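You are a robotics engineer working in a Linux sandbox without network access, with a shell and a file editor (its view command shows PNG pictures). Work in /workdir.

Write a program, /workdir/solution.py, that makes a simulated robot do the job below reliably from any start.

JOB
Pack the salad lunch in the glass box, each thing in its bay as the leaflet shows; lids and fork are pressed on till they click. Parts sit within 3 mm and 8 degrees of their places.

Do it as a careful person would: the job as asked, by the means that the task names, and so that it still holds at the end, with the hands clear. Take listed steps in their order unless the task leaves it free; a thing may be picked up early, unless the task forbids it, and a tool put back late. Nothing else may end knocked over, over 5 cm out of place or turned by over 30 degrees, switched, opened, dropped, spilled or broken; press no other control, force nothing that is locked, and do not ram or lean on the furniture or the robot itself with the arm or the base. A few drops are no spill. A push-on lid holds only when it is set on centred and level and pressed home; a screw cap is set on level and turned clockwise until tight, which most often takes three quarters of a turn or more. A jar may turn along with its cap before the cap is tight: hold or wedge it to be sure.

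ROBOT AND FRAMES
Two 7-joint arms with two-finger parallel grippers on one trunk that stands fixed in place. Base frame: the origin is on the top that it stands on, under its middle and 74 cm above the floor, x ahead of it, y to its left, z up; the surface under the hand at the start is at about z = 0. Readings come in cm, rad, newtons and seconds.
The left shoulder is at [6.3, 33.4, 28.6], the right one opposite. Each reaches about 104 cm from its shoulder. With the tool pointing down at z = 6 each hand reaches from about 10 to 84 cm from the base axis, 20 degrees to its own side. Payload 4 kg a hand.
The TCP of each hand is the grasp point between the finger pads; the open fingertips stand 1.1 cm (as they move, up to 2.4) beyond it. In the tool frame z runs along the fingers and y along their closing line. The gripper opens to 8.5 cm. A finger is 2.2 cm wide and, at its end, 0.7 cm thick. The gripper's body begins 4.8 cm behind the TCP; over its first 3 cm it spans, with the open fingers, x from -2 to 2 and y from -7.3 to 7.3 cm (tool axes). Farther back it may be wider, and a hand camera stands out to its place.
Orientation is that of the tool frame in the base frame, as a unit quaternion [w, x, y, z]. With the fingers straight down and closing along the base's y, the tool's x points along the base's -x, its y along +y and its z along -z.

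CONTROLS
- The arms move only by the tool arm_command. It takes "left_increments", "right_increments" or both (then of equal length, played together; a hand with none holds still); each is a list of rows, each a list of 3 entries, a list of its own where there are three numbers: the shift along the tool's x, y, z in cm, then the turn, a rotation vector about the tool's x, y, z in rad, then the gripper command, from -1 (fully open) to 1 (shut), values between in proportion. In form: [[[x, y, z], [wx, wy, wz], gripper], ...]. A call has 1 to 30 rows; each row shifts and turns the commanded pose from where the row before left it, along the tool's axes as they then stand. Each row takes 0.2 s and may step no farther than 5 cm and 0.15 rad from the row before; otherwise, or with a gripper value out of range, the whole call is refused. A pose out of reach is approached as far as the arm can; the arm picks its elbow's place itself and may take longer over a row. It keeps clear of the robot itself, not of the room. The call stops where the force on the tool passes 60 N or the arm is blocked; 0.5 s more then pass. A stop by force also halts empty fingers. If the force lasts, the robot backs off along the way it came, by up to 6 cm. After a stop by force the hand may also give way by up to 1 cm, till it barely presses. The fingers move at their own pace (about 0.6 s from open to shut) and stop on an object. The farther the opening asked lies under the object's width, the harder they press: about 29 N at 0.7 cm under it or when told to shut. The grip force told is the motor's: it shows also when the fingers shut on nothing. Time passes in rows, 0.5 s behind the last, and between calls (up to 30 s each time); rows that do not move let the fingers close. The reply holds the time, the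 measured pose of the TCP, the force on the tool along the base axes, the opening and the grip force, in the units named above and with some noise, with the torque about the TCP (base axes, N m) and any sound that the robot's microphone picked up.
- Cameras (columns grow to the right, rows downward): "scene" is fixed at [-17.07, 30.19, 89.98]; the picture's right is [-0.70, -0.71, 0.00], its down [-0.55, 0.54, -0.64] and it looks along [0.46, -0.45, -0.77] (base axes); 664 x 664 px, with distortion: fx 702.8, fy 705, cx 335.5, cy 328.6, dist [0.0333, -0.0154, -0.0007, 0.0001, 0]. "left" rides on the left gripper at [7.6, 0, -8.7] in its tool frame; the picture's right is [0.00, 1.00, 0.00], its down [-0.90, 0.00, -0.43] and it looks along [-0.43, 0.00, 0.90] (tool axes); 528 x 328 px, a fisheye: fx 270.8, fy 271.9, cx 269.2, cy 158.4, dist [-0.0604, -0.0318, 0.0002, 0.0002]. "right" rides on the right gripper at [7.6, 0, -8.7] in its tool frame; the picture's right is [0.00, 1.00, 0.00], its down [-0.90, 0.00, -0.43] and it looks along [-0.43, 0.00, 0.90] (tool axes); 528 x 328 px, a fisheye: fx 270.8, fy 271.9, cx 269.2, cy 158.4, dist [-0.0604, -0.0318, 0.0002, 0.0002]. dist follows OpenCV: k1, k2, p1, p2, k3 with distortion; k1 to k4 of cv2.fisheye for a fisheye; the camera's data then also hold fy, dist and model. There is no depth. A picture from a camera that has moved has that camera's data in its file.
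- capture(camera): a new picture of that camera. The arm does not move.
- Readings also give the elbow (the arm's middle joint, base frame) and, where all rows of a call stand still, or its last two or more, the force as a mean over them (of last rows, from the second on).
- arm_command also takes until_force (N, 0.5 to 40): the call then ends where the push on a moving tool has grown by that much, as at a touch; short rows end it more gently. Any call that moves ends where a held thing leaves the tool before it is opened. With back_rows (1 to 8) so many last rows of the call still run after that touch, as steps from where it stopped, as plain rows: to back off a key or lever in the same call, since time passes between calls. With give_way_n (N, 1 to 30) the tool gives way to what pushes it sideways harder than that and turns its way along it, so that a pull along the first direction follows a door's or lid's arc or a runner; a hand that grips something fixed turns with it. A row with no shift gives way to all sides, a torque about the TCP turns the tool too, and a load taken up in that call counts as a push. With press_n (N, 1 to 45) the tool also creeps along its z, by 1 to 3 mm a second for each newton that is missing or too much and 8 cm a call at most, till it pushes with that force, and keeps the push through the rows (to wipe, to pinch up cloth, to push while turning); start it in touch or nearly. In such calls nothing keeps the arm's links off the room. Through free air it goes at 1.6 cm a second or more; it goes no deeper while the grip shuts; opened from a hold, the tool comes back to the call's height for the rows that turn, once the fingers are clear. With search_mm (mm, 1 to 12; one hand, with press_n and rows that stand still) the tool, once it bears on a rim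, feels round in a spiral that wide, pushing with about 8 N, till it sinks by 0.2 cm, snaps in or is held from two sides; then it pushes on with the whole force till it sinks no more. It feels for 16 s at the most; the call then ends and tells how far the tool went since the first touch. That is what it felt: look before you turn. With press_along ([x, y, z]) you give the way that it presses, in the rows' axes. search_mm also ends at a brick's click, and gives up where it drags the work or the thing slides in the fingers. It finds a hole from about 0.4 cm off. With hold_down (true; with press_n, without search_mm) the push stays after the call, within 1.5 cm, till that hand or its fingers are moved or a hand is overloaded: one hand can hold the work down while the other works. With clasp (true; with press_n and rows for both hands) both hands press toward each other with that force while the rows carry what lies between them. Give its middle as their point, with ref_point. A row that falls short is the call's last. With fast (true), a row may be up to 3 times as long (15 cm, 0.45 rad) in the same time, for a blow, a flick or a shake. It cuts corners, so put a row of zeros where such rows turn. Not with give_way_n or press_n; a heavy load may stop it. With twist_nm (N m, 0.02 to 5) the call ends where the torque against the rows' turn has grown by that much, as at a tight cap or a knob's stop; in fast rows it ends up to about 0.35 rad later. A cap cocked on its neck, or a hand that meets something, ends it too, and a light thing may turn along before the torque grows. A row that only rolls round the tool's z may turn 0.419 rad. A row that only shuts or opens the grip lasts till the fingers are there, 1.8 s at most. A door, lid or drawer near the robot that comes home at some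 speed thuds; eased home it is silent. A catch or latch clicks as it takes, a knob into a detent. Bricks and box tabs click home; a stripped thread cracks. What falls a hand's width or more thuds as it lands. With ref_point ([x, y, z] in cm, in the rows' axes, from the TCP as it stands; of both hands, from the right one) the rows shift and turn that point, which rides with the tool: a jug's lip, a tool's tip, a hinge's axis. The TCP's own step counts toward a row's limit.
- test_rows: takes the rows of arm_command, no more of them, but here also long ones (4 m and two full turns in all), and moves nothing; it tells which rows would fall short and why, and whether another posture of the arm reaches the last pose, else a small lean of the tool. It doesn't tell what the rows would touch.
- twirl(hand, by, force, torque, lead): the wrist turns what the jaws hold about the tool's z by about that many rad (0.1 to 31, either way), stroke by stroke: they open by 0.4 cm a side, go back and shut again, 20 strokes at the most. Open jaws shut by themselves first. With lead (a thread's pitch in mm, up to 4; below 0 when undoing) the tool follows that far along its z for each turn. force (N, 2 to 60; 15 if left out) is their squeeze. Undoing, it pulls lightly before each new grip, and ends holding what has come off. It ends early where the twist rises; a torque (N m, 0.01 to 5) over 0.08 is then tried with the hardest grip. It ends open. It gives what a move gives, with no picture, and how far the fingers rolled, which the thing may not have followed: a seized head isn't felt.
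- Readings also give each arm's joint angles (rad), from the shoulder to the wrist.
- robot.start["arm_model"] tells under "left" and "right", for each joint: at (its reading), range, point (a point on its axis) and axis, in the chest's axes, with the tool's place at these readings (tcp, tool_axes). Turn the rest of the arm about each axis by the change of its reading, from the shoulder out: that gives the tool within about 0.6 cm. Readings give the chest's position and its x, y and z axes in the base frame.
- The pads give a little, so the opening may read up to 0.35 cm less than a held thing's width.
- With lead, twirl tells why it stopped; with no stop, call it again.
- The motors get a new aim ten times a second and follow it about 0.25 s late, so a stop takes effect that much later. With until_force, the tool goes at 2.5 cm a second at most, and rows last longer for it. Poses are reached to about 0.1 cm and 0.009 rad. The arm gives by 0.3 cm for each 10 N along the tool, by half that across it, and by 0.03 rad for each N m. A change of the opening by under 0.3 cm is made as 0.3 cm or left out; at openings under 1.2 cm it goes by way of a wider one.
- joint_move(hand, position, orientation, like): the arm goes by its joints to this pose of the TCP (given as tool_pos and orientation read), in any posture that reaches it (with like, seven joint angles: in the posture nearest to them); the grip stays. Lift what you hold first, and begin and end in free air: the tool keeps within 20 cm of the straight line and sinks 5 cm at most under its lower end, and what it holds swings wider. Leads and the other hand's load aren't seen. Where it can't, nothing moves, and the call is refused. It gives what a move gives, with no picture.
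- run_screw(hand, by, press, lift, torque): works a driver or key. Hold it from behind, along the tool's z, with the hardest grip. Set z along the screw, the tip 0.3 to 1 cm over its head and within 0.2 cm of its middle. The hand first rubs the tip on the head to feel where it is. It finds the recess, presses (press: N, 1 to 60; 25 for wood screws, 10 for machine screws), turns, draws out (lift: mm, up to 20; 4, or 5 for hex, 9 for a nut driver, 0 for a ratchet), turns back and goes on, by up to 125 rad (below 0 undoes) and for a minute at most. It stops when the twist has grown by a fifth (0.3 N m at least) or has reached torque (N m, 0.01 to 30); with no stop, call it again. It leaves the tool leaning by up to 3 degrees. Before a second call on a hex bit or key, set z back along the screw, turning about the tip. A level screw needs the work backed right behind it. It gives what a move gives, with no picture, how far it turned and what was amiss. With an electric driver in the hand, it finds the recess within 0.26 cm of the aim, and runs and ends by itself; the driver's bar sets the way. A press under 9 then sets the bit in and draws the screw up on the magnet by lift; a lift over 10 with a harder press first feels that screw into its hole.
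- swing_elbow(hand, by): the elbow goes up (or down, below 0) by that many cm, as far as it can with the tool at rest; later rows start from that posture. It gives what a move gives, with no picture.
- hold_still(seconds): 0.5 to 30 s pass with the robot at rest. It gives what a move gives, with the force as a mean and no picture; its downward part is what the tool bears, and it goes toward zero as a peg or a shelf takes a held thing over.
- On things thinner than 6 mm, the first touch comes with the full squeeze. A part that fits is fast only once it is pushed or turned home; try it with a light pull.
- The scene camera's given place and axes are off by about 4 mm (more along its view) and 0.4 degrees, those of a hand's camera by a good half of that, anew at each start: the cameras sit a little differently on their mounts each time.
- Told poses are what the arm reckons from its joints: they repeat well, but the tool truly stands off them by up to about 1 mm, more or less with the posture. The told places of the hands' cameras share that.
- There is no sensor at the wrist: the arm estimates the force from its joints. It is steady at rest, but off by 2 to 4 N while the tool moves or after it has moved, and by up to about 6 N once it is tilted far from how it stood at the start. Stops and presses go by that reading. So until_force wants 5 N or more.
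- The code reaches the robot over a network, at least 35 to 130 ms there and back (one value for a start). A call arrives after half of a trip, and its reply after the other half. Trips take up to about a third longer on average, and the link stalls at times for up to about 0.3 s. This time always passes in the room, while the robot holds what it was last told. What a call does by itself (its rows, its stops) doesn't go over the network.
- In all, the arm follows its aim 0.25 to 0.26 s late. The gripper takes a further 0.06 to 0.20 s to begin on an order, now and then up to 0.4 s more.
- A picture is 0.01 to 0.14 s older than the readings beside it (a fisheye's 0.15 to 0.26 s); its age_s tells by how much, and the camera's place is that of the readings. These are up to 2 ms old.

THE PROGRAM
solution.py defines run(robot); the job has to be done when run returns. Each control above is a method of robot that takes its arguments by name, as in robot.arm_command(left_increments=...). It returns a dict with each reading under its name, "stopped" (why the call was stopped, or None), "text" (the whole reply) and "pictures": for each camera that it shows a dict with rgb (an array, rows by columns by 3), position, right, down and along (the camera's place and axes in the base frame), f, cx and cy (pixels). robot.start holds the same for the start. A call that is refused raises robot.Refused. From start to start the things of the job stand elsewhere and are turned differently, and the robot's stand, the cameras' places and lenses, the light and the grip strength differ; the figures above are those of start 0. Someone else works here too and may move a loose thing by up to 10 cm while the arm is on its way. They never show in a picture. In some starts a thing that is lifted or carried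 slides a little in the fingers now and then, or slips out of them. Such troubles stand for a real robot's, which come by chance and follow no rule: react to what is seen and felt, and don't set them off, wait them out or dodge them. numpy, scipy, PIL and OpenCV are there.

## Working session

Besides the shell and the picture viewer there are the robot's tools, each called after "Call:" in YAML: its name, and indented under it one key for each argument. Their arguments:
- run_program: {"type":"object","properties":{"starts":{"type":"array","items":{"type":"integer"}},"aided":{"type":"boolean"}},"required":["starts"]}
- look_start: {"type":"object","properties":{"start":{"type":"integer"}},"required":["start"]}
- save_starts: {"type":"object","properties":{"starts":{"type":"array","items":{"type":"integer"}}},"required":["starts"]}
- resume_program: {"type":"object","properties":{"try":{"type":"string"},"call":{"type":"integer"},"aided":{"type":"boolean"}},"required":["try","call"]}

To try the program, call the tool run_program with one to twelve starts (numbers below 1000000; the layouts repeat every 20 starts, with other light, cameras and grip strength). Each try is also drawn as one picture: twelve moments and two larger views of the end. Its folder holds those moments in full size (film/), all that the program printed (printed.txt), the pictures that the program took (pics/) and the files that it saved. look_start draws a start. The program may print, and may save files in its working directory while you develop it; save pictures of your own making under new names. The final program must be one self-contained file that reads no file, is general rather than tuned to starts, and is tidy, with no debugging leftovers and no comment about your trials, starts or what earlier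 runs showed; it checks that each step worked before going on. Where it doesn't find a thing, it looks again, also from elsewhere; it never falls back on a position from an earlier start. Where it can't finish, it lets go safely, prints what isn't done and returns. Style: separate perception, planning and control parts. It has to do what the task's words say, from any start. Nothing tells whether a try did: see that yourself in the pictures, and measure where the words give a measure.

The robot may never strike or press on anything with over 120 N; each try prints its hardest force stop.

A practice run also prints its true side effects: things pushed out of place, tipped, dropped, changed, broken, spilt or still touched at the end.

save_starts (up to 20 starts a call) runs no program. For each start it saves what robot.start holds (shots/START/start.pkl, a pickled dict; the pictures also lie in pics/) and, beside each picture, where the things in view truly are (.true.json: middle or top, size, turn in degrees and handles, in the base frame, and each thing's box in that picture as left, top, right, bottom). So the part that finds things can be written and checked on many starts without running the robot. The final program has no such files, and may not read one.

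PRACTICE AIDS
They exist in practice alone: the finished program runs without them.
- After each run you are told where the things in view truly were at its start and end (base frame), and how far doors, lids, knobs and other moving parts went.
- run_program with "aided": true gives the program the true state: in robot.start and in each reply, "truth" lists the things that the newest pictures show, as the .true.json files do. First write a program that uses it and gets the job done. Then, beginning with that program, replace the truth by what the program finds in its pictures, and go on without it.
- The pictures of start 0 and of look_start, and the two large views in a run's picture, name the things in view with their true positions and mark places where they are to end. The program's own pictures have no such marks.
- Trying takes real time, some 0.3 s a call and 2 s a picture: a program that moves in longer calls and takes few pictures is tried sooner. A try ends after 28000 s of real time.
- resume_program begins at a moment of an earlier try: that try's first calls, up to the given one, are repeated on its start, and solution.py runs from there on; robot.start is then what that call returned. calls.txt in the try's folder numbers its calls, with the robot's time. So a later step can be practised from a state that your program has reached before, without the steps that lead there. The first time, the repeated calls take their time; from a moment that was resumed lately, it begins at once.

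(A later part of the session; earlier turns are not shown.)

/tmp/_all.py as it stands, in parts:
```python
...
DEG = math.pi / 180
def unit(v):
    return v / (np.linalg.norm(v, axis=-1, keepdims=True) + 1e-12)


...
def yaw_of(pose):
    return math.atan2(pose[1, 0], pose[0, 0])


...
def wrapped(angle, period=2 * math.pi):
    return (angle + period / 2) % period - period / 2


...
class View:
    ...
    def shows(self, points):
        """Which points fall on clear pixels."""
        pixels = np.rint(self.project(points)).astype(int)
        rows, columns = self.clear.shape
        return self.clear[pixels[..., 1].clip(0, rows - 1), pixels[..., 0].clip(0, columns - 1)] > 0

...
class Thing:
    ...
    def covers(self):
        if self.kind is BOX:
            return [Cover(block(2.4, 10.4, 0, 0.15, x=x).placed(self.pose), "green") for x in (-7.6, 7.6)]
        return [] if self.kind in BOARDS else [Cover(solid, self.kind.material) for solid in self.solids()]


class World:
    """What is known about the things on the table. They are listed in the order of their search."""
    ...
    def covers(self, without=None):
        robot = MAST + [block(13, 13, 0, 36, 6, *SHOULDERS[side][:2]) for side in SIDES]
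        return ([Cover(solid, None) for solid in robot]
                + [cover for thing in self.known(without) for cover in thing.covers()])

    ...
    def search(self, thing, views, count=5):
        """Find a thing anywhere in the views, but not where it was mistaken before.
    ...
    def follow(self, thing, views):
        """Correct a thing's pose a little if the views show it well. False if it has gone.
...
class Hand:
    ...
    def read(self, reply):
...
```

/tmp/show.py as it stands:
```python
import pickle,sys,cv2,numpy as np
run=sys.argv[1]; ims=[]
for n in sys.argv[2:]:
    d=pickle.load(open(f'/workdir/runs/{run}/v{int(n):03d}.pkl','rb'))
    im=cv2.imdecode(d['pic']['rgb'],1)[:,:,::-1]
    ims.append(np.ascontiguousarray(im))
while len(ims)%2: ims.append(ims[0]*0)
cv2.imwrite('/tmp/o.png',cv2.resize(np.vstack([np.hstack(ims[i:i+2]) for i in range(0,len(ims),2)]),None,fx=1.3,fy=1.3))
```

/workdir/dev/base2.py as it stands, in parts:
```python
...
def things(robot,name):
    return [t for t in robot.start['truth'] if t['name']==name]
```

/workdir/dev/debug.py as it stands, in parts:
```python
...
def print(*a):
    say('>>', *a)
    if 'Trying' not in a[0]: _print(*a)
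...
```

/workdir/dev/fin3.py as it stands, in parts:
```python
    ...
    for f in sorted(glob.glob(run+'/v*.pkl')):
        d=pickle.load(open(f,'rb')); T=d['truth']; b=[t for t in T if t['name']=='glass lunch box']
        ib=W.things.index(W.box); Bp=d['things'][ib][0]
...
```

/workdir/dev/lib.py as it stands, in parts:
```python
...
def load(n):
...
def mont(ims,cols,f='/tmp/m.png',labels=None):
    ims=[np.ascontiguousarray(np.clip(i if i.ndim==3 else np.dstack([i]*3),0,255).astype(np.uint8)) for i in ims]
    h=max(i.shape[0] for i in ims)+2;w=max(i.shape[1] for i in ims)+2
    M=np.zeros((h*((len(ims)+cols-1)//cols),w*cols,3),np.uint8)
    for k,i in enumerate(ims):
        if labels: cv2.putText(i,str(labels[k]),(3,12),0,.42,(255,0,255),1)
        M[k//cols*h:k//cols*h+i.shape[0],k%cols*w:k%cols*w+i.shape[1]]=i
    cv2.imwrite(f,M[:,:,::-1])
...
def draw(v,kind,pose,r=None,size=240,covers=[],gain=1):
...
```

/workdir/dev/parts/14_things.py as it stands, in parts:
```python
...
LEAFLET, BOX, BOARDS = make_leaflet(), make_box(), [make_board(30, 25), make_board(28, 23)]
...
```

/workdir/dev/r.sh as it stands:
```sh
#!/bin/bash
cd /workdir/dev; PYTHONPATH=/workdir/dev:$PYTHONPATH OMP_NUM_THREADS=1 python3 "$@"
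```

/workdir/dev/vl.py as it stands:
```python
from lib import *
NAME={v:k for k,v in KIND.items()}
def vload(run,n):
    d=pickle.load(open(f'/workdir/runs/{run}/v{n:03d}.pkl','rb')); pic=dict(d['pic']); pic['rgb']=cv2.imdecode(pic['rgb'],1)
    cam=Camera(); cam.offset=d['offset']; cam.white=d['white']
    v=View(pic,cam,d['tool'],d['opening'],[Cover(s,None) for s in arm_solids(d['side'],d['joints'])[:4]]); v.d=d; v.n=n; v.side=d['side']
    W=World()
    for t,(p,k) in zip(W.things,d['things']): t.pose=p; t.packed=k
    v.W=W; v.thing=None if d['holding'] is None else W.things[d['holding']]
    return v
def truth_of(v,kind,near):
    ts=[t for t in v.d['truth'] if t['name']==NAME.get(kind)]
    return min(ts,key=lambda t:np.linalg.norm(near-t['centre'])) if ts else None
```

```bash
cd /workdir/runs; for s in 9 17 18 15; do echo "== $s"; sed -n '/INJECTED/,$p' 037_start$s/log.txt | grep -vE "follow|touch|let go|measure (lettuce|egg|dress|bacon).* True" | cut -c1-150 | head -$([ $s = 15 ] && echo 50 || echo 26); done
```

```text
== 9
#375 INJECTED drop of pot lid [22.31 -5.76 17.87]
#375 >> Trying again, since it slipped out.
#386 search pot lid True [72, 73, 74] [ 24.06 -10.17   5.56] err [ 0.06  0.13 -0.04] y0 t24/24
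#393 measure pot lid True [75, 76] (0.78, 60) [ 24.07 -10.16   5.56] err [ 0.07  0.14 -0.04] y-0 t25/24
#399 measure pot lid True [75, 76, 77, 78] (0.82, 120) [ 24.08 -10.15   5.6 ] err [ 0.08  0.15 -0.  ] y0 t25/24
#399 plan pot lid right  w4.9 stage [16.  8.  0.] t0 cost 1.0+0.2+0.0 lean 14/16 open 6.9/5.6 10.1s
#407   grip True 4.96 30.3 last look 79 (0.65, 45) err [ 0.06  0.11 -0.  ] y0 t25/24
#454 measure pot lid True [89, 90] (0.84, 112) [16.    8.1   0.55] err [-0.    0.1  -0.05] y0 t0/0
#454 plan pot lid right  w4.9 final cost 0.0+0.0+0.9 lean 0/0 open 6.9/5.6 4.9s
#462   grip True 4.96 30.9 last look 91 (0.66, 82) err [ 0.02  0.08 -0.05] y0 t0/0
#489 measure pot lid True [93, 94] (0.79, 79) [ 25.71 -11.88   3.85] err [ 0.11  0.02 -0.45] y0 t0/13
#494 >> Trying again, since the fingertips met something on their way down.
#502 measure pot lid True [95, 96] (0.8, 80) [ 25.62 -11.84   4.1 ] err [ 0.02  0.06 -0.2 ] y0 t12/12
#508 measure pot lid True [95, 96, 97, 98] (0.76, 124) [ 25.61 -11.82   4.2 ] err [ 0.01  0.08 -0.1 ] y0 t14/12
#508 plan pot lid None 14.8s
#508 PUSH None 0.7s
#508 >> Trying again, since the pot lid cannot be gripped where it is.
#515 measure pot lid True [99, 100] (0.72, 54) [ 25.59 -11.81   4.19] err [-0.01  0.09 -0.11] y0 t18/12
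#521 measure pot lid True [99, 100, 101, 102] (0.78, 109) [ 25.56 -11.82   4.26] err [-0.04  0.08 -0.04] y0 t13/12
#521 plan pot lid right  w4.9 stage [16.  8.  0.] t0 cost 0.9+2.3+0.0 lean 11/16 open 5.5/5.6 11.7s
#529   grip True 4.96 30.5 last look 103 (0.71, 57) err [ 0.01  0.1  -0.04] y0 t13/12
#541 >> Giving up, since the pot lid cannot be gripped where it is. Not packed: pot lid, pot lid.
#543 pictures 104 cpu 182
== 17
#377 INJECTED drop of pot lid [33.16 10.17 17.24]
#377 >> Trying again, since it slipped out.
#388 search pot lid True [71, 72, 73] [31.    5.85  4.32] err [-0.    0.05  0.02] y0 t15/16
#395 measure pot lid True [74, 75] (0.73, 75) [31.01  5.89  4.15] err [ 0.01  0.09 -0.15] y0 t15/16
#401 measure pot lid True [74, 75, 76, 77] (0.77, 125) [30.98  5.86  4.28] err [-0.02  0.06 -0.02] y0 t17/16
#401 plan pot lid None 14.0s
#401 PUSH None 0.8s
#401 >> Trying again, since the pot lid cannot be gripped where it is.
#408 measure pot lid True [78, 79] (0.65, 34) [31.02  5.82  3.9 ] err [ 0.02  0.02 -0.4 ] y0 t0/16
#413 >> Trying again, since the fingertips met something on their way down.
#421 measure pot lid True [80, 81] (0.69, 47) [31.04  5.79  4.06] err [ 0.04 -0.01 -0.24] y0 t17/15
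#427 measure pot lid True [80, 81, 82, 83] (0.74, 113) [31.06  5.82  4.27] err [ 0.06  0.02 -0.03] y-0 t18/15
#427 plan pot lid None 13.9s
#427 PUSH None 3.1s
#427 >> Trying again, since the pot lid cannot be gripped where it is.
#434 measure pot lid True [84, 85] (0.75, 78) [31.01  5.85  4.19] err [ 0.01  0.05 -0.11] y0 t16/15
#440 measure pot lid True [84, 85, 86, 87] (0.75, 128) [31.    5.83  4.29] err [-0.    0.03 -0.01] y0 t17/15
#440 plan pot lid None 11.3s
#440 PUSH None 0.6s
#440 >> Trying again, since the pot lid cannot be gripped where it is.
#447 measure pot lid True [88, 89] (0.66, 35) [31.03  5.79  3.9 ] err [ 0.03 -0.01 -0.4 ] y0 t0/15
#452 >> Trying again, since the fingertips met something on their way down.
#460 measure pot lid True [90, 91] (0.72, 48) [31.42  5.46  3.9 ] err [ 0.02  0.06 -0.1 ] y-0 t0/0
#460 plan pot lid left  w4.9 stage [ 24.  -10.    1.2] t0 cost 0.0+1.4+0.0 lean 0/0 open 5.8/5.6 15.9s
#468   grip True 4.92 33.7 last look 92 (0.25, 20) err [ 0.02  0.06 -0.1 ] y-0 t0/0
#480 >> Giving up, since the fingertips met something on their way down. Not packed: pot lid, pot lid.
== 18
#366 INJECTED drop of pot lid [20.36  7.91 13.6 ]
#366 >> Trying again, since it slipped out.
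#377 search pot lid True [70, 71, 72] [20.    5.35  5.08] err [-0.    0.05  0.38] y-0 t20/180
#384 measure pot lid True [73, 74] (0.81, 90) [20.01  5.3   5.05] err [ 0.01 -0.    0.35] y0 t160/180
#390 measure pot lid True [73, 74, 75, 76] (0.69, 137) [20.01  5.32  4.87] err [0.01 0.02 0.17] y-0 t162/180
#390 plan pot lid right HANDOVER w4.9 stage [ 28.  -14.    1.2] t0 cost 0.6+1.3+0.0 lean 18/0 open 6.9/5.6 25.0s
#401   grip False 0.55 34.3 last look 77 (0.39, 14) err [0.01 0.02 0.17] y-0 t162/180
#402 >> Trying again, since the fingers missed the pot lid.
#413 measure pot lid True [78, 79] (0.73, 59) [21.62  5.84  4.75] err [0.02 0.04 0.05] y-0 t176/180
#419 measure pot lid True [78, 79, 80, 81] (0.75, 80) [21.61  5.86  4.67] err [ 0.01  0.06 -0.03] y-0 t174/180
#419 plan pot lid None 28.1s
#419 PUSH None 0.6s
#419 >> Trying again, since the pot lid cannot be gripped where it is.
#419 plan pot lid None 24.5s
#426 measure pot lid True [82, 83] (0.77, 66) [21.58  5.84  4.68] err [-0.02  0.04 -0.02] y-0 t175/180
#432 measure pot lid True [82, 83, 84, 85] (0.76, 104) [21.58  5.85  4.69] err [-0.02  0.05 -0.01] y0 t174/180
#432 plan pot lid None 26.6s
#432 PUSH None 0.7s
#432 >> Trying again, since the pot lid cannot be gripped where it is.
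#432 plan pot lid None 22.8s
#439 measure pot lid True [86, 87] (0.75, 70) [21.53  5.86  4.59] err [-0.07  0.06 -0.11] y0 t178/180
#445 measure pot lid True [86, 87, 88, 89] (0.73, 106) [21.57  5.84  4.77] err [-0.03  0.04  0.07] y0 t177/180
#445 plan pot lid None 28.3s
#445 PUSH None 0.6s
#445 >> Trying again, since the pot lid cannot be gripped where it is.
#445 plan pot lid None 25.9s
== 15
#379 INJECTED drop of pot lid [28.61  9.43 14.02]
#379 >> Trying again, since it slipped out.
#390 search pot lid True [71, 72, 73] [24.54  3.7   3.24] err [0.04 0.   0.14] y-0 t67/113
#400 measure pot lid True [74, 75] (0.7, 50) [24.47  3.51  3.04] err [-0.03 -0.19 -0.06] y-0 t113/113
#406 measure pot lid True [74, 75, 76, 77] (0.57, 101) [24.44  3.5   3.35] err [-0.06 -0.2   0.25] y-0 t111/113
#406 plan pot lid right HANDOVER w1.1 stage [ 14. -12.   0.] t0 cost 3.7+1.0+0.0 lean 21/0 open 3.1/5.6 10.4s
#414   grip True 1.08 25.8 last look 78 (0.61, 35) err [-0.02 -0.16  0.25] y-0 t111/113
#422   grip True 4.97 26.1 last look 78 (0.61, 35) err [ 5.59 -3.74 15.88] y0 t45/113
#427   ! joint_move heard: thud
#427   ! joint_move stopped (left hand): the held thing left the tool; the commanded pose is now the measured one
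#427 >> Trying again, since the arm stopped: stopped (left hand): the held thing left the tool; the commanded pose is now the measured one.
#438 search pot lid True [79, 80, 81] [19.05  0.04  0.55] err [-0.05  0.04 -0.05] y-0 t0/0
#473 measure pot lid True [90, 91] (0.74, 112) [19.05  0.02  0.55] err [-0.05  0.02 -0.05] y0 t0/0
#473 plan pot lid left  w4.9 final cost 0.0+0.1+0.8 lean 0/0 open 6.9/5.6 4.5s
#481   grip True 4.97 25.6 last look 92 (0.73, 83) err [-0.07  0.01 -0.05] y0 t0/0
#500 measure pot lid True [94, 95] (0.73, 55) [31.46  5.78  3.85] err [-0.04 -0.02 -0.15] y-0 t0/0
#506   ! arm_command heard: snap
#506   press None [31.5   5.65  6.71]
#515 measure pot lid True [96, 97] (0.75, 63) [31.44  5.77  3.85] err [-0.06 -0.03 -0.05] y-0 t0/0
#524 measure pot lid True [98, 99] (0.77, 110) [ 24.9  -29.76   1.75] err [-0.1  -0.06 -0.05] y-0 t0/0
#524 plan pot lid left  w4.9 final cost 0.0+0.3+0.9 lean 0/0 open 6.9/5.6 5.6s
#535   grip True 4.97 25.5 last look 100 (0.72, 82) err [-0.04  0.03 -0.05] y-0 t0/0
#542 INJECTED drop of pot lid [25.15 20.88 17.85]
#542 >> Trying again, since it slipped out.
#553 search pot lid True [101, 102, 103] [28.74 16.14  5.38] err [-0.06  0.04  0.18] y-0 t60/122
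#562 measure pot lid True [104, 105] (0.7, 65) [28.7  15.9   5.07] err [-0.1  -0.2  -0.13] y-0 t122/122
#568 measure pot lid True [104, 105, 106, 107] (0.59, 101) [28.69 15.96  5.32] err [-0.11 -0.14  0.12] y-0 t121/122
#568 plan pot lid right HANDOVER w4.9 stage [ 14. -12.   0.] t0 cost 1.1+2.0+0.0 lean 44/0 open 5.8/5.6 15.6s
#576   grip True 4.92 25.1 last look 108 (0.43, 20) err [ 0.61 -0.17  0.12] y-0 t121/122
#586   grip False 0.0 15.6 last look 108 (0.43, 20) err [-1.48 -5.74 15.14] y-0 t83/0
#588 >> Trying again, since the pot lid did not pass from hand to hand.
#626 measure pot lid True [115, 116] (0.72, 37) [31.41  5.51  3.85] err [-0.09 -0.29 -0.05] y0 t0/0
#626 plan pot lid right  w4.9 final cost 0.0+1.6+1.0 lean 0/0 open 5.8/5.6 19.6s
#634   grip True 4.92 25.4 last look 117 (0.75, 50) err [-0.12 -0.15 -0.05] y0 t0/0
#653 measure pot lid True [119, 120] (0.67, 43) [31.54  5.55  3.85] err [-0.06 -0.15 -0.05] y0 t0/0
#663 measure pot lid True [121, 122] (0.62, 104) [ 14.03 -12.03   0.55] err [ 0.03  0.07 -0.05] y-0 t180/180
#669 measure pot lid True [121, 122, 123, 124] (0.74, 206) [ 14.04 -12.09   0.55] err [ 0.04  0.01 -0.05] y-0 t180/180
#669 plan pot lid left HANDOVER w4.9 stage [14. -8.  0.] t0 cost 0.3+0.0+0.5 lean 0/0 open 6.9/5.6 6.7s
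#677   grip True 4.92 25.7 last look 125 (0.56, 82) err [ 0.13  0.   -0.05] y-0 t180/180
#686   grip True 4.97 25.2 last look 125 (0.56, 82) err [ 4.44 -5.73 15.11] y0 t90/0
#710 measure pot lid True [127, 128] (0.82, 112) [13.77 -7.95  0.55] err [-0.03  0.05 -0.05] y0 t0/0
#710 plan pot lid left  w4.9 final cost 0.0+0.0+0.9 lean 0/0 open 6.9/5.6 5.5s
#718   grip True 4.97 26.2 last look 129 (0.75, 82) err [-0.03  0.06 -0.05] y0 t0/0
#729   ! arm_command heard: snap
#738 measure pot lid True [131, 132] (0.75, 72) [25.14  6.77  3.85] err [-0.06  0.07 -0.15] y0 t0/0
#738 >> The lunch is packed.
#740 pictures 132 cpu 269
```

```bash
cd /workdir/runs; sed -n '/^#710/,$p' 037_start15/log.txt | cut -c1-150; grep -nE "^ *(72[3-9]|73[0-1])\b" 037_start15/calls.txt | cut -c1-330; echo; sed -n '/^#407/,/^#494/p' 037_start9/log.txt | cut -c1-150; for s in 6 12; do echo "== $s"; sed -n '/INJECTED/,$p' 037_start$s/log.txt | grep -E ">>|INJ|search|plan" | cut -c1-130; done; python3 /tmp/show.py 037_start18 78 79 80 81
```

```text
#710 measure pot lid True [127, 128] (0.82, 112) [13.77 -7.95  0.55] err [-0.03  0.05 -0.05] y0 t0/0
#710 plan pot lid left  w4.9 final cost 0.0+0.0+0.9 lean 0/0 open 6.9/5.6 5.5s
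#718   grip True 4.97 26.2 last look 129 (0.75, 82) err [-0.03  0.06 -0.05] y0 t0/0
#724   follow glass box True [130] (0.51, 171) err [-0.04  0.01 -0.05] y0 t0/0
#727     touch [-0.02  0.02  0.75] z 5.70
#728     touch [0.   0.   0.74] z 5.69
#728   let go off [0.   0.01 0.14] 4.97 25.8
#729   ! arm_command heard: snap
#738 measure pot lid True [131, 132] (0.75, 72) [25.14  6.77  3.85] err [-0.06  0.07 -0.15] y0 t0/0
#738 >> The lunch is packed.
#740 pictures 132 cpu 269
723:723 1663.8 s hold_still
724:724 1663.9 s capture
725:725 1664.7 s arm_command
726:726 1667.7 s arm_command
727:727 1669.6 s arm_command
728:728 1671.1 s arm_command
729:729 1672.2 s arm_command
730:730 1674.0 s arm_command
731:731 1675.1 s arm_command

#407   grip True 4.96 30.3 last look 79 (0.65, 45) err [ 0.06  0.11 -0.  ] y0 t25/24
#413   follow glass box True [80] (0.65, 45) err [ 0.06  0.07 -0.05] y0 t0/0
#416     touch [-0.    0.02  0.56] z 2.71
#416   let go off [-0.01  0.01 -0.04] 4.96 30.7
#426 measure lettuce True [81, 82] (0.5, 144) [ 34.8  -10.54   2.6 ] err [0.1  0.16 0.  ] y1 t0/0
#433 measure egg True [83, 84] (0.88, 171) [33.76 -4.14  1.8 ] err [0.06 0.16 0.  ] y-1 t0/0
#440 measure dressing pot True [85, 86] (0.72, 196) [ 25.2  -12.01   2.4 ] err [0.1  0.09 0.  ] y-0 t0/0
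#447 measure bacon pot True [87, 88] (0.73, 197) [24.16 -5.7   2.4 ] err [0.06 0.1  0.  ] y-0 t0/0
#454 measure pot lid True [89, 90] (0.84, 112) [16.    8.1   0.55] err [-0.    0.1  -0.05] y0 t0/0
#454 plan pot lid right  w4.9 final cost 0.0+0.0+0.9 lean 0/0 open 6.9/5.6 4.9s
#462   grip True 4.96 30.9 last look 91 (0.66, 82) err [ 0.02  0.08 -0.05] y0 t0/0
#468   follow glass box True [92] (0.32, 200) err [ 0.44  0.09 -0.05] y0 t0/0
#470     touch [-0.05  0.01  0.23] z 6.41
#471     touch [-0.01  0.05  0.23] z 6.41
#473     touch [-0.04  0.03  0.23] z 6.41
#474     touch [-0.01  0.02  0.23] z 6.41
#476     touch [-0.06 -0.04  0.24] z 6.42
#478     touch [0.05 0.   1.3 ] z 6.33
#479     touch [ 0.06 -0.02  1.31] z 6.34
#479   let go off [0.09 0.17 0.71] 4.96 30.6
#489 measure pot lid True [93, 94] (0.79, 79) [ 25.71 -11.88   3.85] err [ 0.11  0.02 -0.45] y0 t0/13
#493     touch [-0.01  0.01  1.06] z 7.43
#494     touch [-0.01  0.01  1.04] z 7.41
== 6
#368 INJECTED drop of pot lid [28.41 -2.53 14.25]
#368 >> Trying again, since it slipped out.
#379 search pot lid True [70, 71, 72] [24.84 -6.69  5.41] err [-0.06  0.01 -0.09] y-0 t21/20
#392 plan pot lid left  w4.9 stage [32.  20.   1.2] t0 cost 1.5+0.8+0.0 lean 21/32 open 6.9/5.6 14.1s
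#447 plan pot lid left  w4.9 final cost 0.0+0.2+0.8 lean 0/0 open 6.9/5.6 5.1s
#498 plan pot lid left  w4.9 final cost 0.4+0.8+0.8 lean 8/8 open 6.9/5.6 4.3s
#506 >> Trying again, since the pot lid has moved.
#517 search pot lid True [99] [ 23.85 -30.89   1.75] err [-0.05 -0.09 -0.05] y-0 t0/0
#517 >> Trying again, since the pot lid is not where it was.
#524 plan pot lid left  w4.9 final cost 0.0+0.3+0.8 lean 0/0 open 6.9/5.6 5.2s
#542 INJECTED drop of pot lid [28.54 -5.7  14.05]
#542 >> Trying again, since it slipped out.
#553 search pot lid True [103, 104, 105] [ 27.59 -12.69   1.61] err [-0.11  0.01  0.01] y0 t30/151
#594 plan pot lid None 19.7s
#594 plan pot lid None 15.0s
#620 plan pot lid left HANDOVER w4.9 stage [32.  20.   1.2] t0 cost 0.3+0.0+0.1 lean 0/0 open 6.9/5.6 6.7s
#666 plan pot lid left  w4.9 final cost 0.0+0.4+0.8 lean 0/0 open 6.9/5.6 6.6s
#701 >> Giving up, since it slipped out. Not packed: pot lid.
== 12
#615 INJECTED drop of pot lid [24.07 10.22 16.76]
#615 >> Trying again, since it slipped out.
#626 search pot lid True [115, 116, 117] [23.9   2.42  0.55] err [-0.    0.02 -0.05] y0 t0/180
#670 plan pot lid right HANDOVER w4.9 stage [40.  2.  0.] t0 cost 0.3+0.1+0.0 lean 0/0 open 6.9/5.6 7.7s
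#712 plan pot lid right  w4.9 final cost 0.0+0.0+0.8 lean 0/0 open 6.9/5.6 4.0s
#779 plan pot lid right  w4.9 stage [42. 10.  0.] t0 cost 0.0+1.6+0.0 lean 0/0 open 5.8/5.6 12.9s
#820 plan bacon pot right  w4.3 final cost 0.5+1.0+0.2 lean 0/0 open 4.9/5.0 7.5s
#864 plan pot lid left  w4.9 final cost 0.4+0.0+0.9 lean 8/8 open 6.9/5.6 8.4s
#884 >> Giving up, since it slipped out. Not packed: pot lid.
```

View /tmp/o.png

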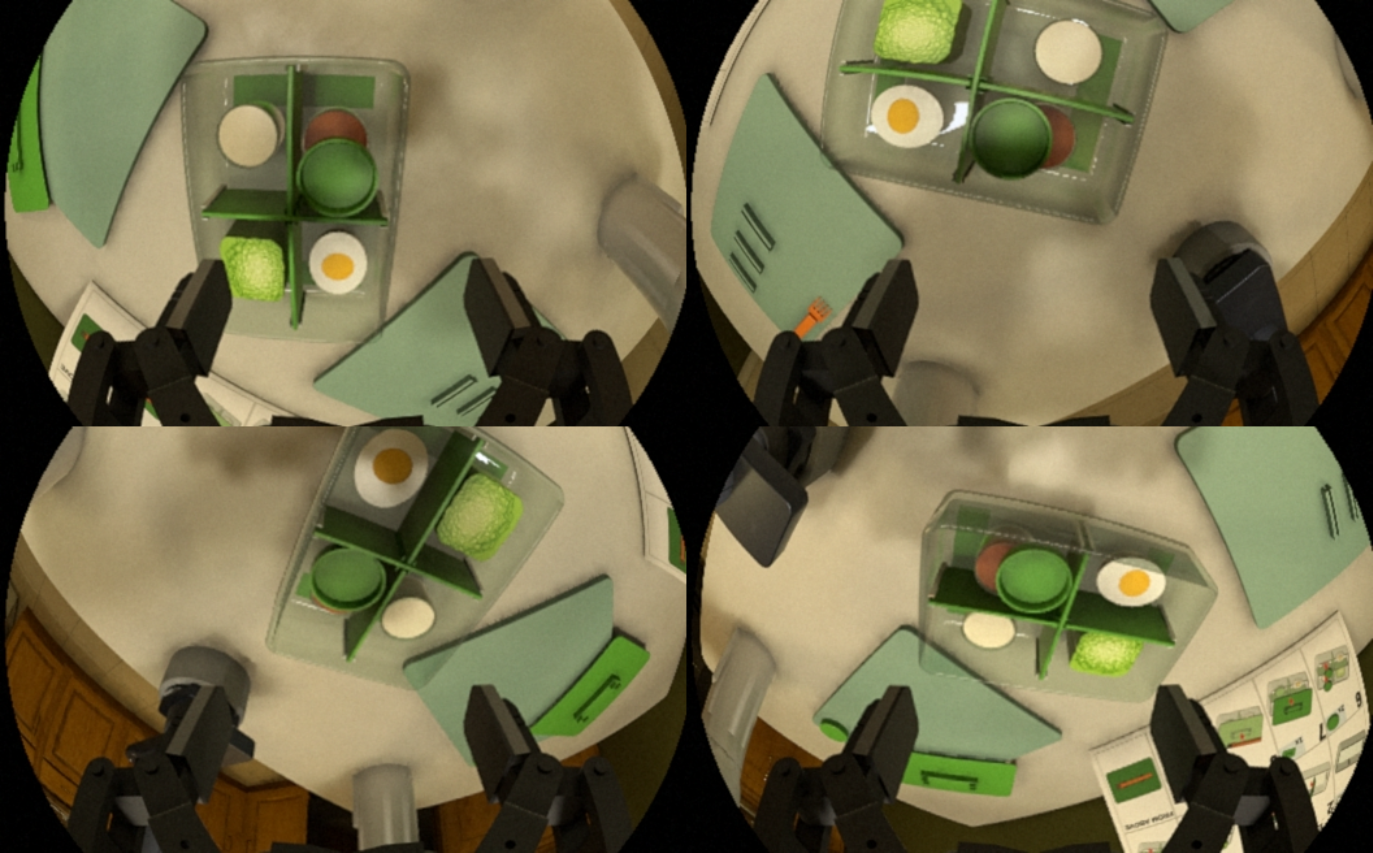

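```bash
cd /workdir/runs; cat > /tmp/snaps.py <<'EOF'
import glob,re,collections
C=collections.Counter()
for f in sorted(glob.glob('/workdir/runs/0[23]*_start*/log.txt')):
    L=open(f).read().split('\n')
    for i,l in enumerate(L):
        if 'snap' in l:
            nxt=next((m for m in L[i+1:] if ' measure ' in m),None)
            if not nxt or 'pot lid' not in nxt or 'err' not in nxt: continue
            z=re.search(r'\[([^\]]*)\] err \[([^\]]*)\]',nxt); zz=round(float(z[1].split()[2])-float(z[2].split()[2]),1)
            how='press' if 'press' in L[i+1] and L[i+1].split()[0]==l.split()[0] else 'letgo' if 'let go' in L[i-1] else 'other'
            C[how,zz]+=1
            if how!='press' or zz!=3.9: print(f.split('/')[3],how,zz,'|',L[i-1][:60],'|',l[:40],'|',L[i+1][:60])
print(C)
EOF
python3 /tmp/snaps.py; grep -n "pot lid" 037_start15/log.txt | tail -3 | cut -c1-100; python3 /tmp/show.py 037_start15 131 132
```

```text
023_start0 letgo 4.0 | #495   let go off [ 0.11  0.13 -0.14] 4.97 28.7 | #496   ! arm_command heard: snap | #505 measure pot lid True [81, 82] (0.74, 43) [34.86 -7.16  
028_start22 letgo 4.0 | #390   let go off [ 0.1  -0.15 -0.65] 4.91 24.9 | #391   ! arm_command heard: snap | #400 measure pot lid True [71, 72] (0.77, 58) [25.94  5.36  
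028_start36 letgo 4.0 | #480   let go off [ 0.06  0.22 -0.49] 4.93 24.2 | #481   ! arm_command heard: snap | #490 measure pot lid True [84, 85] (0.66, 58) [18.39  6.14  
034_start44 other 4.0 | #427 measure pot lid True [79, 80] (0.65, 48) [19.26  2.69   | #431   ! arm_command heard: snap | #431     touch [0.   0.01 0.54] z 6.91
034_start47 letgo 4.0 | #502   let go off [-0.03  0.01  0.14] 4.88 36.4 | #503   ! arm_command heard: snap | #512 measure pot lid True [93, 94] (0.76, 50) [23.92 -7.17  
037_start15 letgo 4.0 | #728   let go off [0.   0.01 0.14] 4.97 25.8 | #729   ! arm_command heard: snap | #738 measure pot lid True [131, 132] (0.75, 72) [25.14  6.77
Counter({('press', 3.9): 132, ('letgo', 4.0): 5, ('other', 4.0): 1})
125:#710 measure pot lid True [127, 128] (0.82, 112) [13.77 -7.95  0.55] err [-0.03  0.05 -0.05] y0 
126:#710 plan pot lid left  w4.9 final cost 0.0+0.0+0.9 lean 0/0 open 6.9/5.6 5.5s
133:#738 measure pot lid True [131, 132] (0.75, 72) [25.14  6.77  3.85] err [-0.06  0.07 -0.15] y0 t
```

```bash
cd /workdir/dev; cat > bj.py <<'EOF'
from vl import *
W=World(); ib=W.things.index(W.box)
for pat in sys.argv[1:]:
  for run in sorted(glob.glob('/workdir/runs/'+pat+'_*')):
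    out=[]; prev=0; tr=None
    for f in sorted(glob.glob(run+'/v*.pkl'))[16:]:
        d=pickle.load(open(f,'rb')); b=[t for t in d['truth'] if t['name']=='glass lunch box']; Bp=d['things'][ib][0]
        if not b or Bp is None: continue
        e=np.linalg.norm(Bp[:2,3]-np.array(b[0]['centre'][:2])); dy=wrapped(yaw_of(Bp)-b[0]['yaw']*DEG,math.pi)/DEG
        bad=e>0.25 or abs(dy)>1.6
        if bad and abs(e-prev)>0.05 or (not bad and prev): out.append(f"{f[-7:-4]}:{e:.2f}/{dy:.0f}{'' if bad else 'ok'}")
        prev=e if bad else 0
    if out: print(run.split('/')[-1],' '.join(out))
EOF
./r.sh bj.py 030 034 036 037; cat parts/22_fit.py
```

```text
034_start46 062:0.46/1 064:0.14/-0ok
034_start49 017:0.42/0 026:0.02/0ok
036_start66 057:0.47/2 059:0.14/-0ok
036_start69 074:0.29/-2 078:0.07/0ok
037_start15 017:0.26/-0 021:0.08/0ok 052:0.36/3 056:0.07/0ok 108:0.27/-0 111:0.24/-0ok 113:0.27/-0 115:0.21/-0ok
037_start18 078:0.34/1 082:0.06/-0ok
037_start6 057:0.43/2 059:0.04/-0ok
037_start9 091:0.45/0 095:0.10/0ok


# =============================================================================================
# Perception: fitting a thing's outline to the edges in pictures
# =============================================================================================

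PROFILE_STEP = 0.5
Edges = namedtuple("Edges", "points slopes offsets strengths")
Fit = namedtuple("Fit", "pose score count")
Cover = namedtuple("Cover", "solid material")
Rider = namedtuple("Rider", "kind place covers")


def outline(patch, pose, view):
    """Points round a patch as a view sees it, each with its pixel and the outward direction there."""
    camera, corners = view.pose, transform(pose, patch.corners)
    local = (corners - camera[:3, 3]) @ camera[:3, :3]
    turned_away = patch.facing and patch.facing * unit(camera[:3, 3] - corners[0]) @ pose[:3, 2] < 0.2
    if turned_away or local[:, 2].min() < 1:
        return None
    order = cv2.convexHull((local[:, :2] / local[:, 2:]).astype(np.float32), returnPoints=False)[:, 0]
    ring = corners[np.append(order, order[0])]
    lengths = np.linalg.norm(np.diff(view.project(ring), axis=0), axis=1)
    shares = np.r_[0, np.cumsum(lengths ** 0.8)]
    count = int(np.clip(lengths.sum() / 3.5, 16, 100))
    at = np.interp((np.arange(count) + 0.5) / count * shares[-1], shares, np.arange(len(ring)))
    index = at.astype(int)
    along = ring[index + 1] - ring[index]
    points = ring[index] + (at - index)[:, None] * along
    pixels, *moved = view.project(points + 0.01 * np.vstack([np.zeros(3), np.eye(3)])[:, None])
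    jacobian = (np.stack(moved, -1) - pixels[..., None]) / 0.01
    tangents = unit(np.einsum("nij,nj->ni", jacobian, unit(along)))
    normals = np.c_[tangents[:, 1], -tangents[:, 0]]
    return points, pixels, normals, np.einsum("ni,nij->nj", normals, jacobian)


def find_edges(patch, pose, view, covers, reach):
    """For the points in sight on a patch's outline, the best edge within so many pixels."""
    found = outline(patch, pose, view)
    if found is None:
        return None
    visible, eye = view.shows(found[0]), view.eye
    for cover in covers + view.covers:
        visible &= ~cover.solid.hides(eye, found[0], behind=cover.material == patch.material)
    if not visible.any():
        return None
    points, pixels, normals, slopes = (values[visible] for values in found)
    steps = np.arange(-reach - 2, reach + 2.1, PROFILE_STEP)
    profiles = view.sample(view.layer(patch.material), pixels[:, None] + steps[:, None] * normals[:, None])
    change = np.linalg.norm(profiles[:, 5:-3, :3] - profiles[:, 3:-5, :3], axis=-1)
    contrast = change / (profiles[:, :, 0].mean(1, keepdims=True) + 10)
    inside, outside = profiles[:, :-8, 3], profiles[:, 8:, 3]
    if patch.material in ("pale", "glass"):
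        gate = inside
    else:
        gate = ramp(np.maximum(inside, profiles[:, 2:-6, 3]) - outside, 0.08, 0.4)
    steps, rows = steps[4:-4], np.arange(len(points))
    peaks = (change[:, 1:-1] >= change[:, :-2]) & (change[:, 1:-1] >= change[:, 2:])
    strength = (ramp(contrast, 0.012, 0.05) * gate)[:, 1:-1] * peaks
    merit = strength * np.sqrt(contrast[:, 1:-1]) * np.exp(-0.7 * (steps[1:-1] / reach) ** 2)
    best = merit.argmax(1)
    before, peak, after = (change[rows, best + k] for k in range(3))
    fine = np.clip(0.5 * (before - after) / (before - 2 * peak + after - 1e-9), -1, 1)
    return Edges(points, slopes, steps[best + 1] + fine * PROFILE_STEP, strength[rows, best])


def edges_of(kind, pose, view, covers, reach):
    found = [find_edges(patch, pose, view, covers, reach) for patch in kind.patches_at(pose)]
    return [edges for edges in found if edges is not None]


def sensitivity(edges, pivot):
    """How many pixels each edge point moves for a small shift and turn in the pivot's axes."""
    turning = np.cross(edges.points - pivot[:3, 3], edges.slopes)
    return np.hstack([edges.slopes @ pivot[:3, :3], turning @ pivot[:3, :3]])


def robust_step(matrix, offsets, strengths, so_far, spread, reach):
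    """The step that best meets the edges, ignoring stray ones, while the sum keeps near the spread."""
    prior, step = np.diag((0.6 / np.asarray(spread)) ** 2), np.zeros(len(so_far))
    for scale in np.array([4.0, 2.0, 1.0, 1.0]) * max(0.5, reach / 5):
        weighted = matrix.T * (strengths / (1 + ((matrix @ step - offsets) / scale) ** 2))
        step = np.linalg.solve(weighted @ matrix + prior, weighted @ offsets - prior @ so_far)
    return step


def covers_near(covers, kind, pose, views):
    """The covers that lie near a line of sight to a thing."""
    middle, radius = transform(pose, kind.middle), np.linalg.norm(kind.size) / 2 + 4
    sight = np.vstack([middle + np.arange(-9, 40, 3)[:, None] * unit(view.eye - middle) for view in views])
    return [cover for cover in covers if cover.solid.distance(sight).min() < radius]


def fit(kind, pose, views, covers, spread, reaches=(7, 5, 3, 2, 2), riders=()):
    """Move a thing, and the riders that are fast to it, onto their edges.

    The spread tells how far it may go and turn, along its length, across it and upward.
    """
    pivot = frame(transform(pose, kind.middle), about_z(yaw_of(pose)))
    relative, total = inverse(pivot) @ pose, np.zeros(6)
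    parts = [Rider(kind, np.eye(4), covers), *riders]
    for reach in reaches:
        found = [edges for view in views for part in parts
                 for edges in edges_of(part.kind, pose @ part.place, view, part.covers, reach)]
        if not found:
            return Fit(pose, 0.0, 0)
        edges = Edges(*map(np.concatenate, zip(*found)))
        matrix = sensitivity(edges, frame(transform(pivot, total[:3]), pivot[:3, :3]))
        step = robust_step(matrix, edges.offsets, edges.strengths, total, spread, reach)
        total += step
        pose = nudged(pivot, total) @ relative
    met = edges.strengths * np.exp(-((matrix @ step - edges.offsets) / 1.1) ** 2)
    return Fit(pose, float(met.sum() / (len(met) + 12)), len(met))


def calibrate(camera, box_pose, views, covers):
    """Find how a camera sits on its mount from views all round the box. Returns the box's fit."""
    pivot, total = box_pose, np.zeros(12)
    spread = np.r_[2, 2, 1e-3, 1e-4, 1e-4, 0.1, [0.25] * 3, [0.004] * 3]
    for reach in (9, 7, 5, 3, 2, 2):
        box_pose, camera.offset = nudged(pivot, total[:6]), total[6:].copy()
        found = [(edges, view) for view in views for edges in edges_of(BOX, box_pose, view, covers, reach)]
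        matrix = np.vstack([np.hstack([sensitivity(edges, box_pose), -sensitivity(edges, view.pose)])
                            for edges, view in found])
        edges = Edges(*map(np.concatenate, zip(*(edges for edges, _ in found))))
        total += robust_step(matrix, edges.offsets, edges.strengths, total, spread, reach)
    camera.offset = total[6:].copy()
    return fit(BOX, nudged(pivot, total[:6]), views, covers, spread[:6], (2,))
```

```bash
cd /workdir/dev; cat > bj2.py <<'EOF'
from vl import *
ims=[]
_refit=refit
def refit(*a,**k):
    r=_refit(*a,**k); print('    refit',a[0].name,round(r.score,2),r.count,(r.pose-a[1])[:2,3],round(wrapped(yaw_of(r.pose)-yaw_of(a[1]),math.pi)/DEG,1)); return r
import lib; lib.refit=refit
for run,ns in (('034_start46',(60,61)),('036_start66',(55,56)),('037_start6',(55,56)),('037_start9',(89,90)),('036_start69',(72,73)),('037_start15',(50,51)),('037_start9',(92,))):
    vs=[vload(run,n) for n in ns]; W=vs[-1].W; print(run,vs[0].d['caller'],[round(math.dist(v.eye,W.box.middle)) for v in vs],[round(unit(v.eye-W.box.middle)[2],2) for v in vs],[bool(v.shows(W.box.middle)) for v in vs])
    p=W.box.pose; W.follow(W.box,vs)
    if len(ns)>1: ims+=[draw(v,BOX,W.box.pose,size=300,covers=W.covers(W.box)) for v in vs]
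mont(ims,4,'/tmp/o.png')
EOF
./r.sh bj2.py
```

```text
034_start46 ['advance', 'locate', 'look_round'] [35, 25] [np.float64(0.55), np.float64(0.77)] [True, False]
    refit glass box 0.54 67 [-0.354 -0.128] 1.5
036_start66 ['advance', 'locate', 'look_round'] [35, 25] [np.float64(0.55), np.float64(0.77)] [True, False]
    refit glass box 0.49 70 [-0.336 -0.001] 2.0
037_start6 ['advance', 'locate', 'look_round'] [35, 25] [np.float64(0.56), np.float64(0.78)] [True, False]
    refit glass box 0.46 69 [-0.364 -0.032] 2.4
037_start9 ['advance', 'locate', 'look_round'] [24, 33] [np.float64(0.71), np.float64(0.51)] [False, True]
    refit glass box 0.48 46 [0.394 0.008] -0.3
036_start69 ['carry', 'pick', 'pick'] [47, 33] [np.float64(0.23), np.float64(0.17)] [True, True]
    refit glass box 0.49 55 [ 0.229 -0.048] -2.4
037_start15 ['advance', 'locate', 'look_round'] [35, 36] [np.float64(0.53), np.float64(0.52)] [True, False]
    refit glass box 0.59 68 [0.373 0.177] 2.8
037_start9 ['set_down', 'set_down', 'check_hold'] [16] [np.float64(0.93)] [True]
    refit glass box 0.53 211 [-0.393  0.018] 0.1
```

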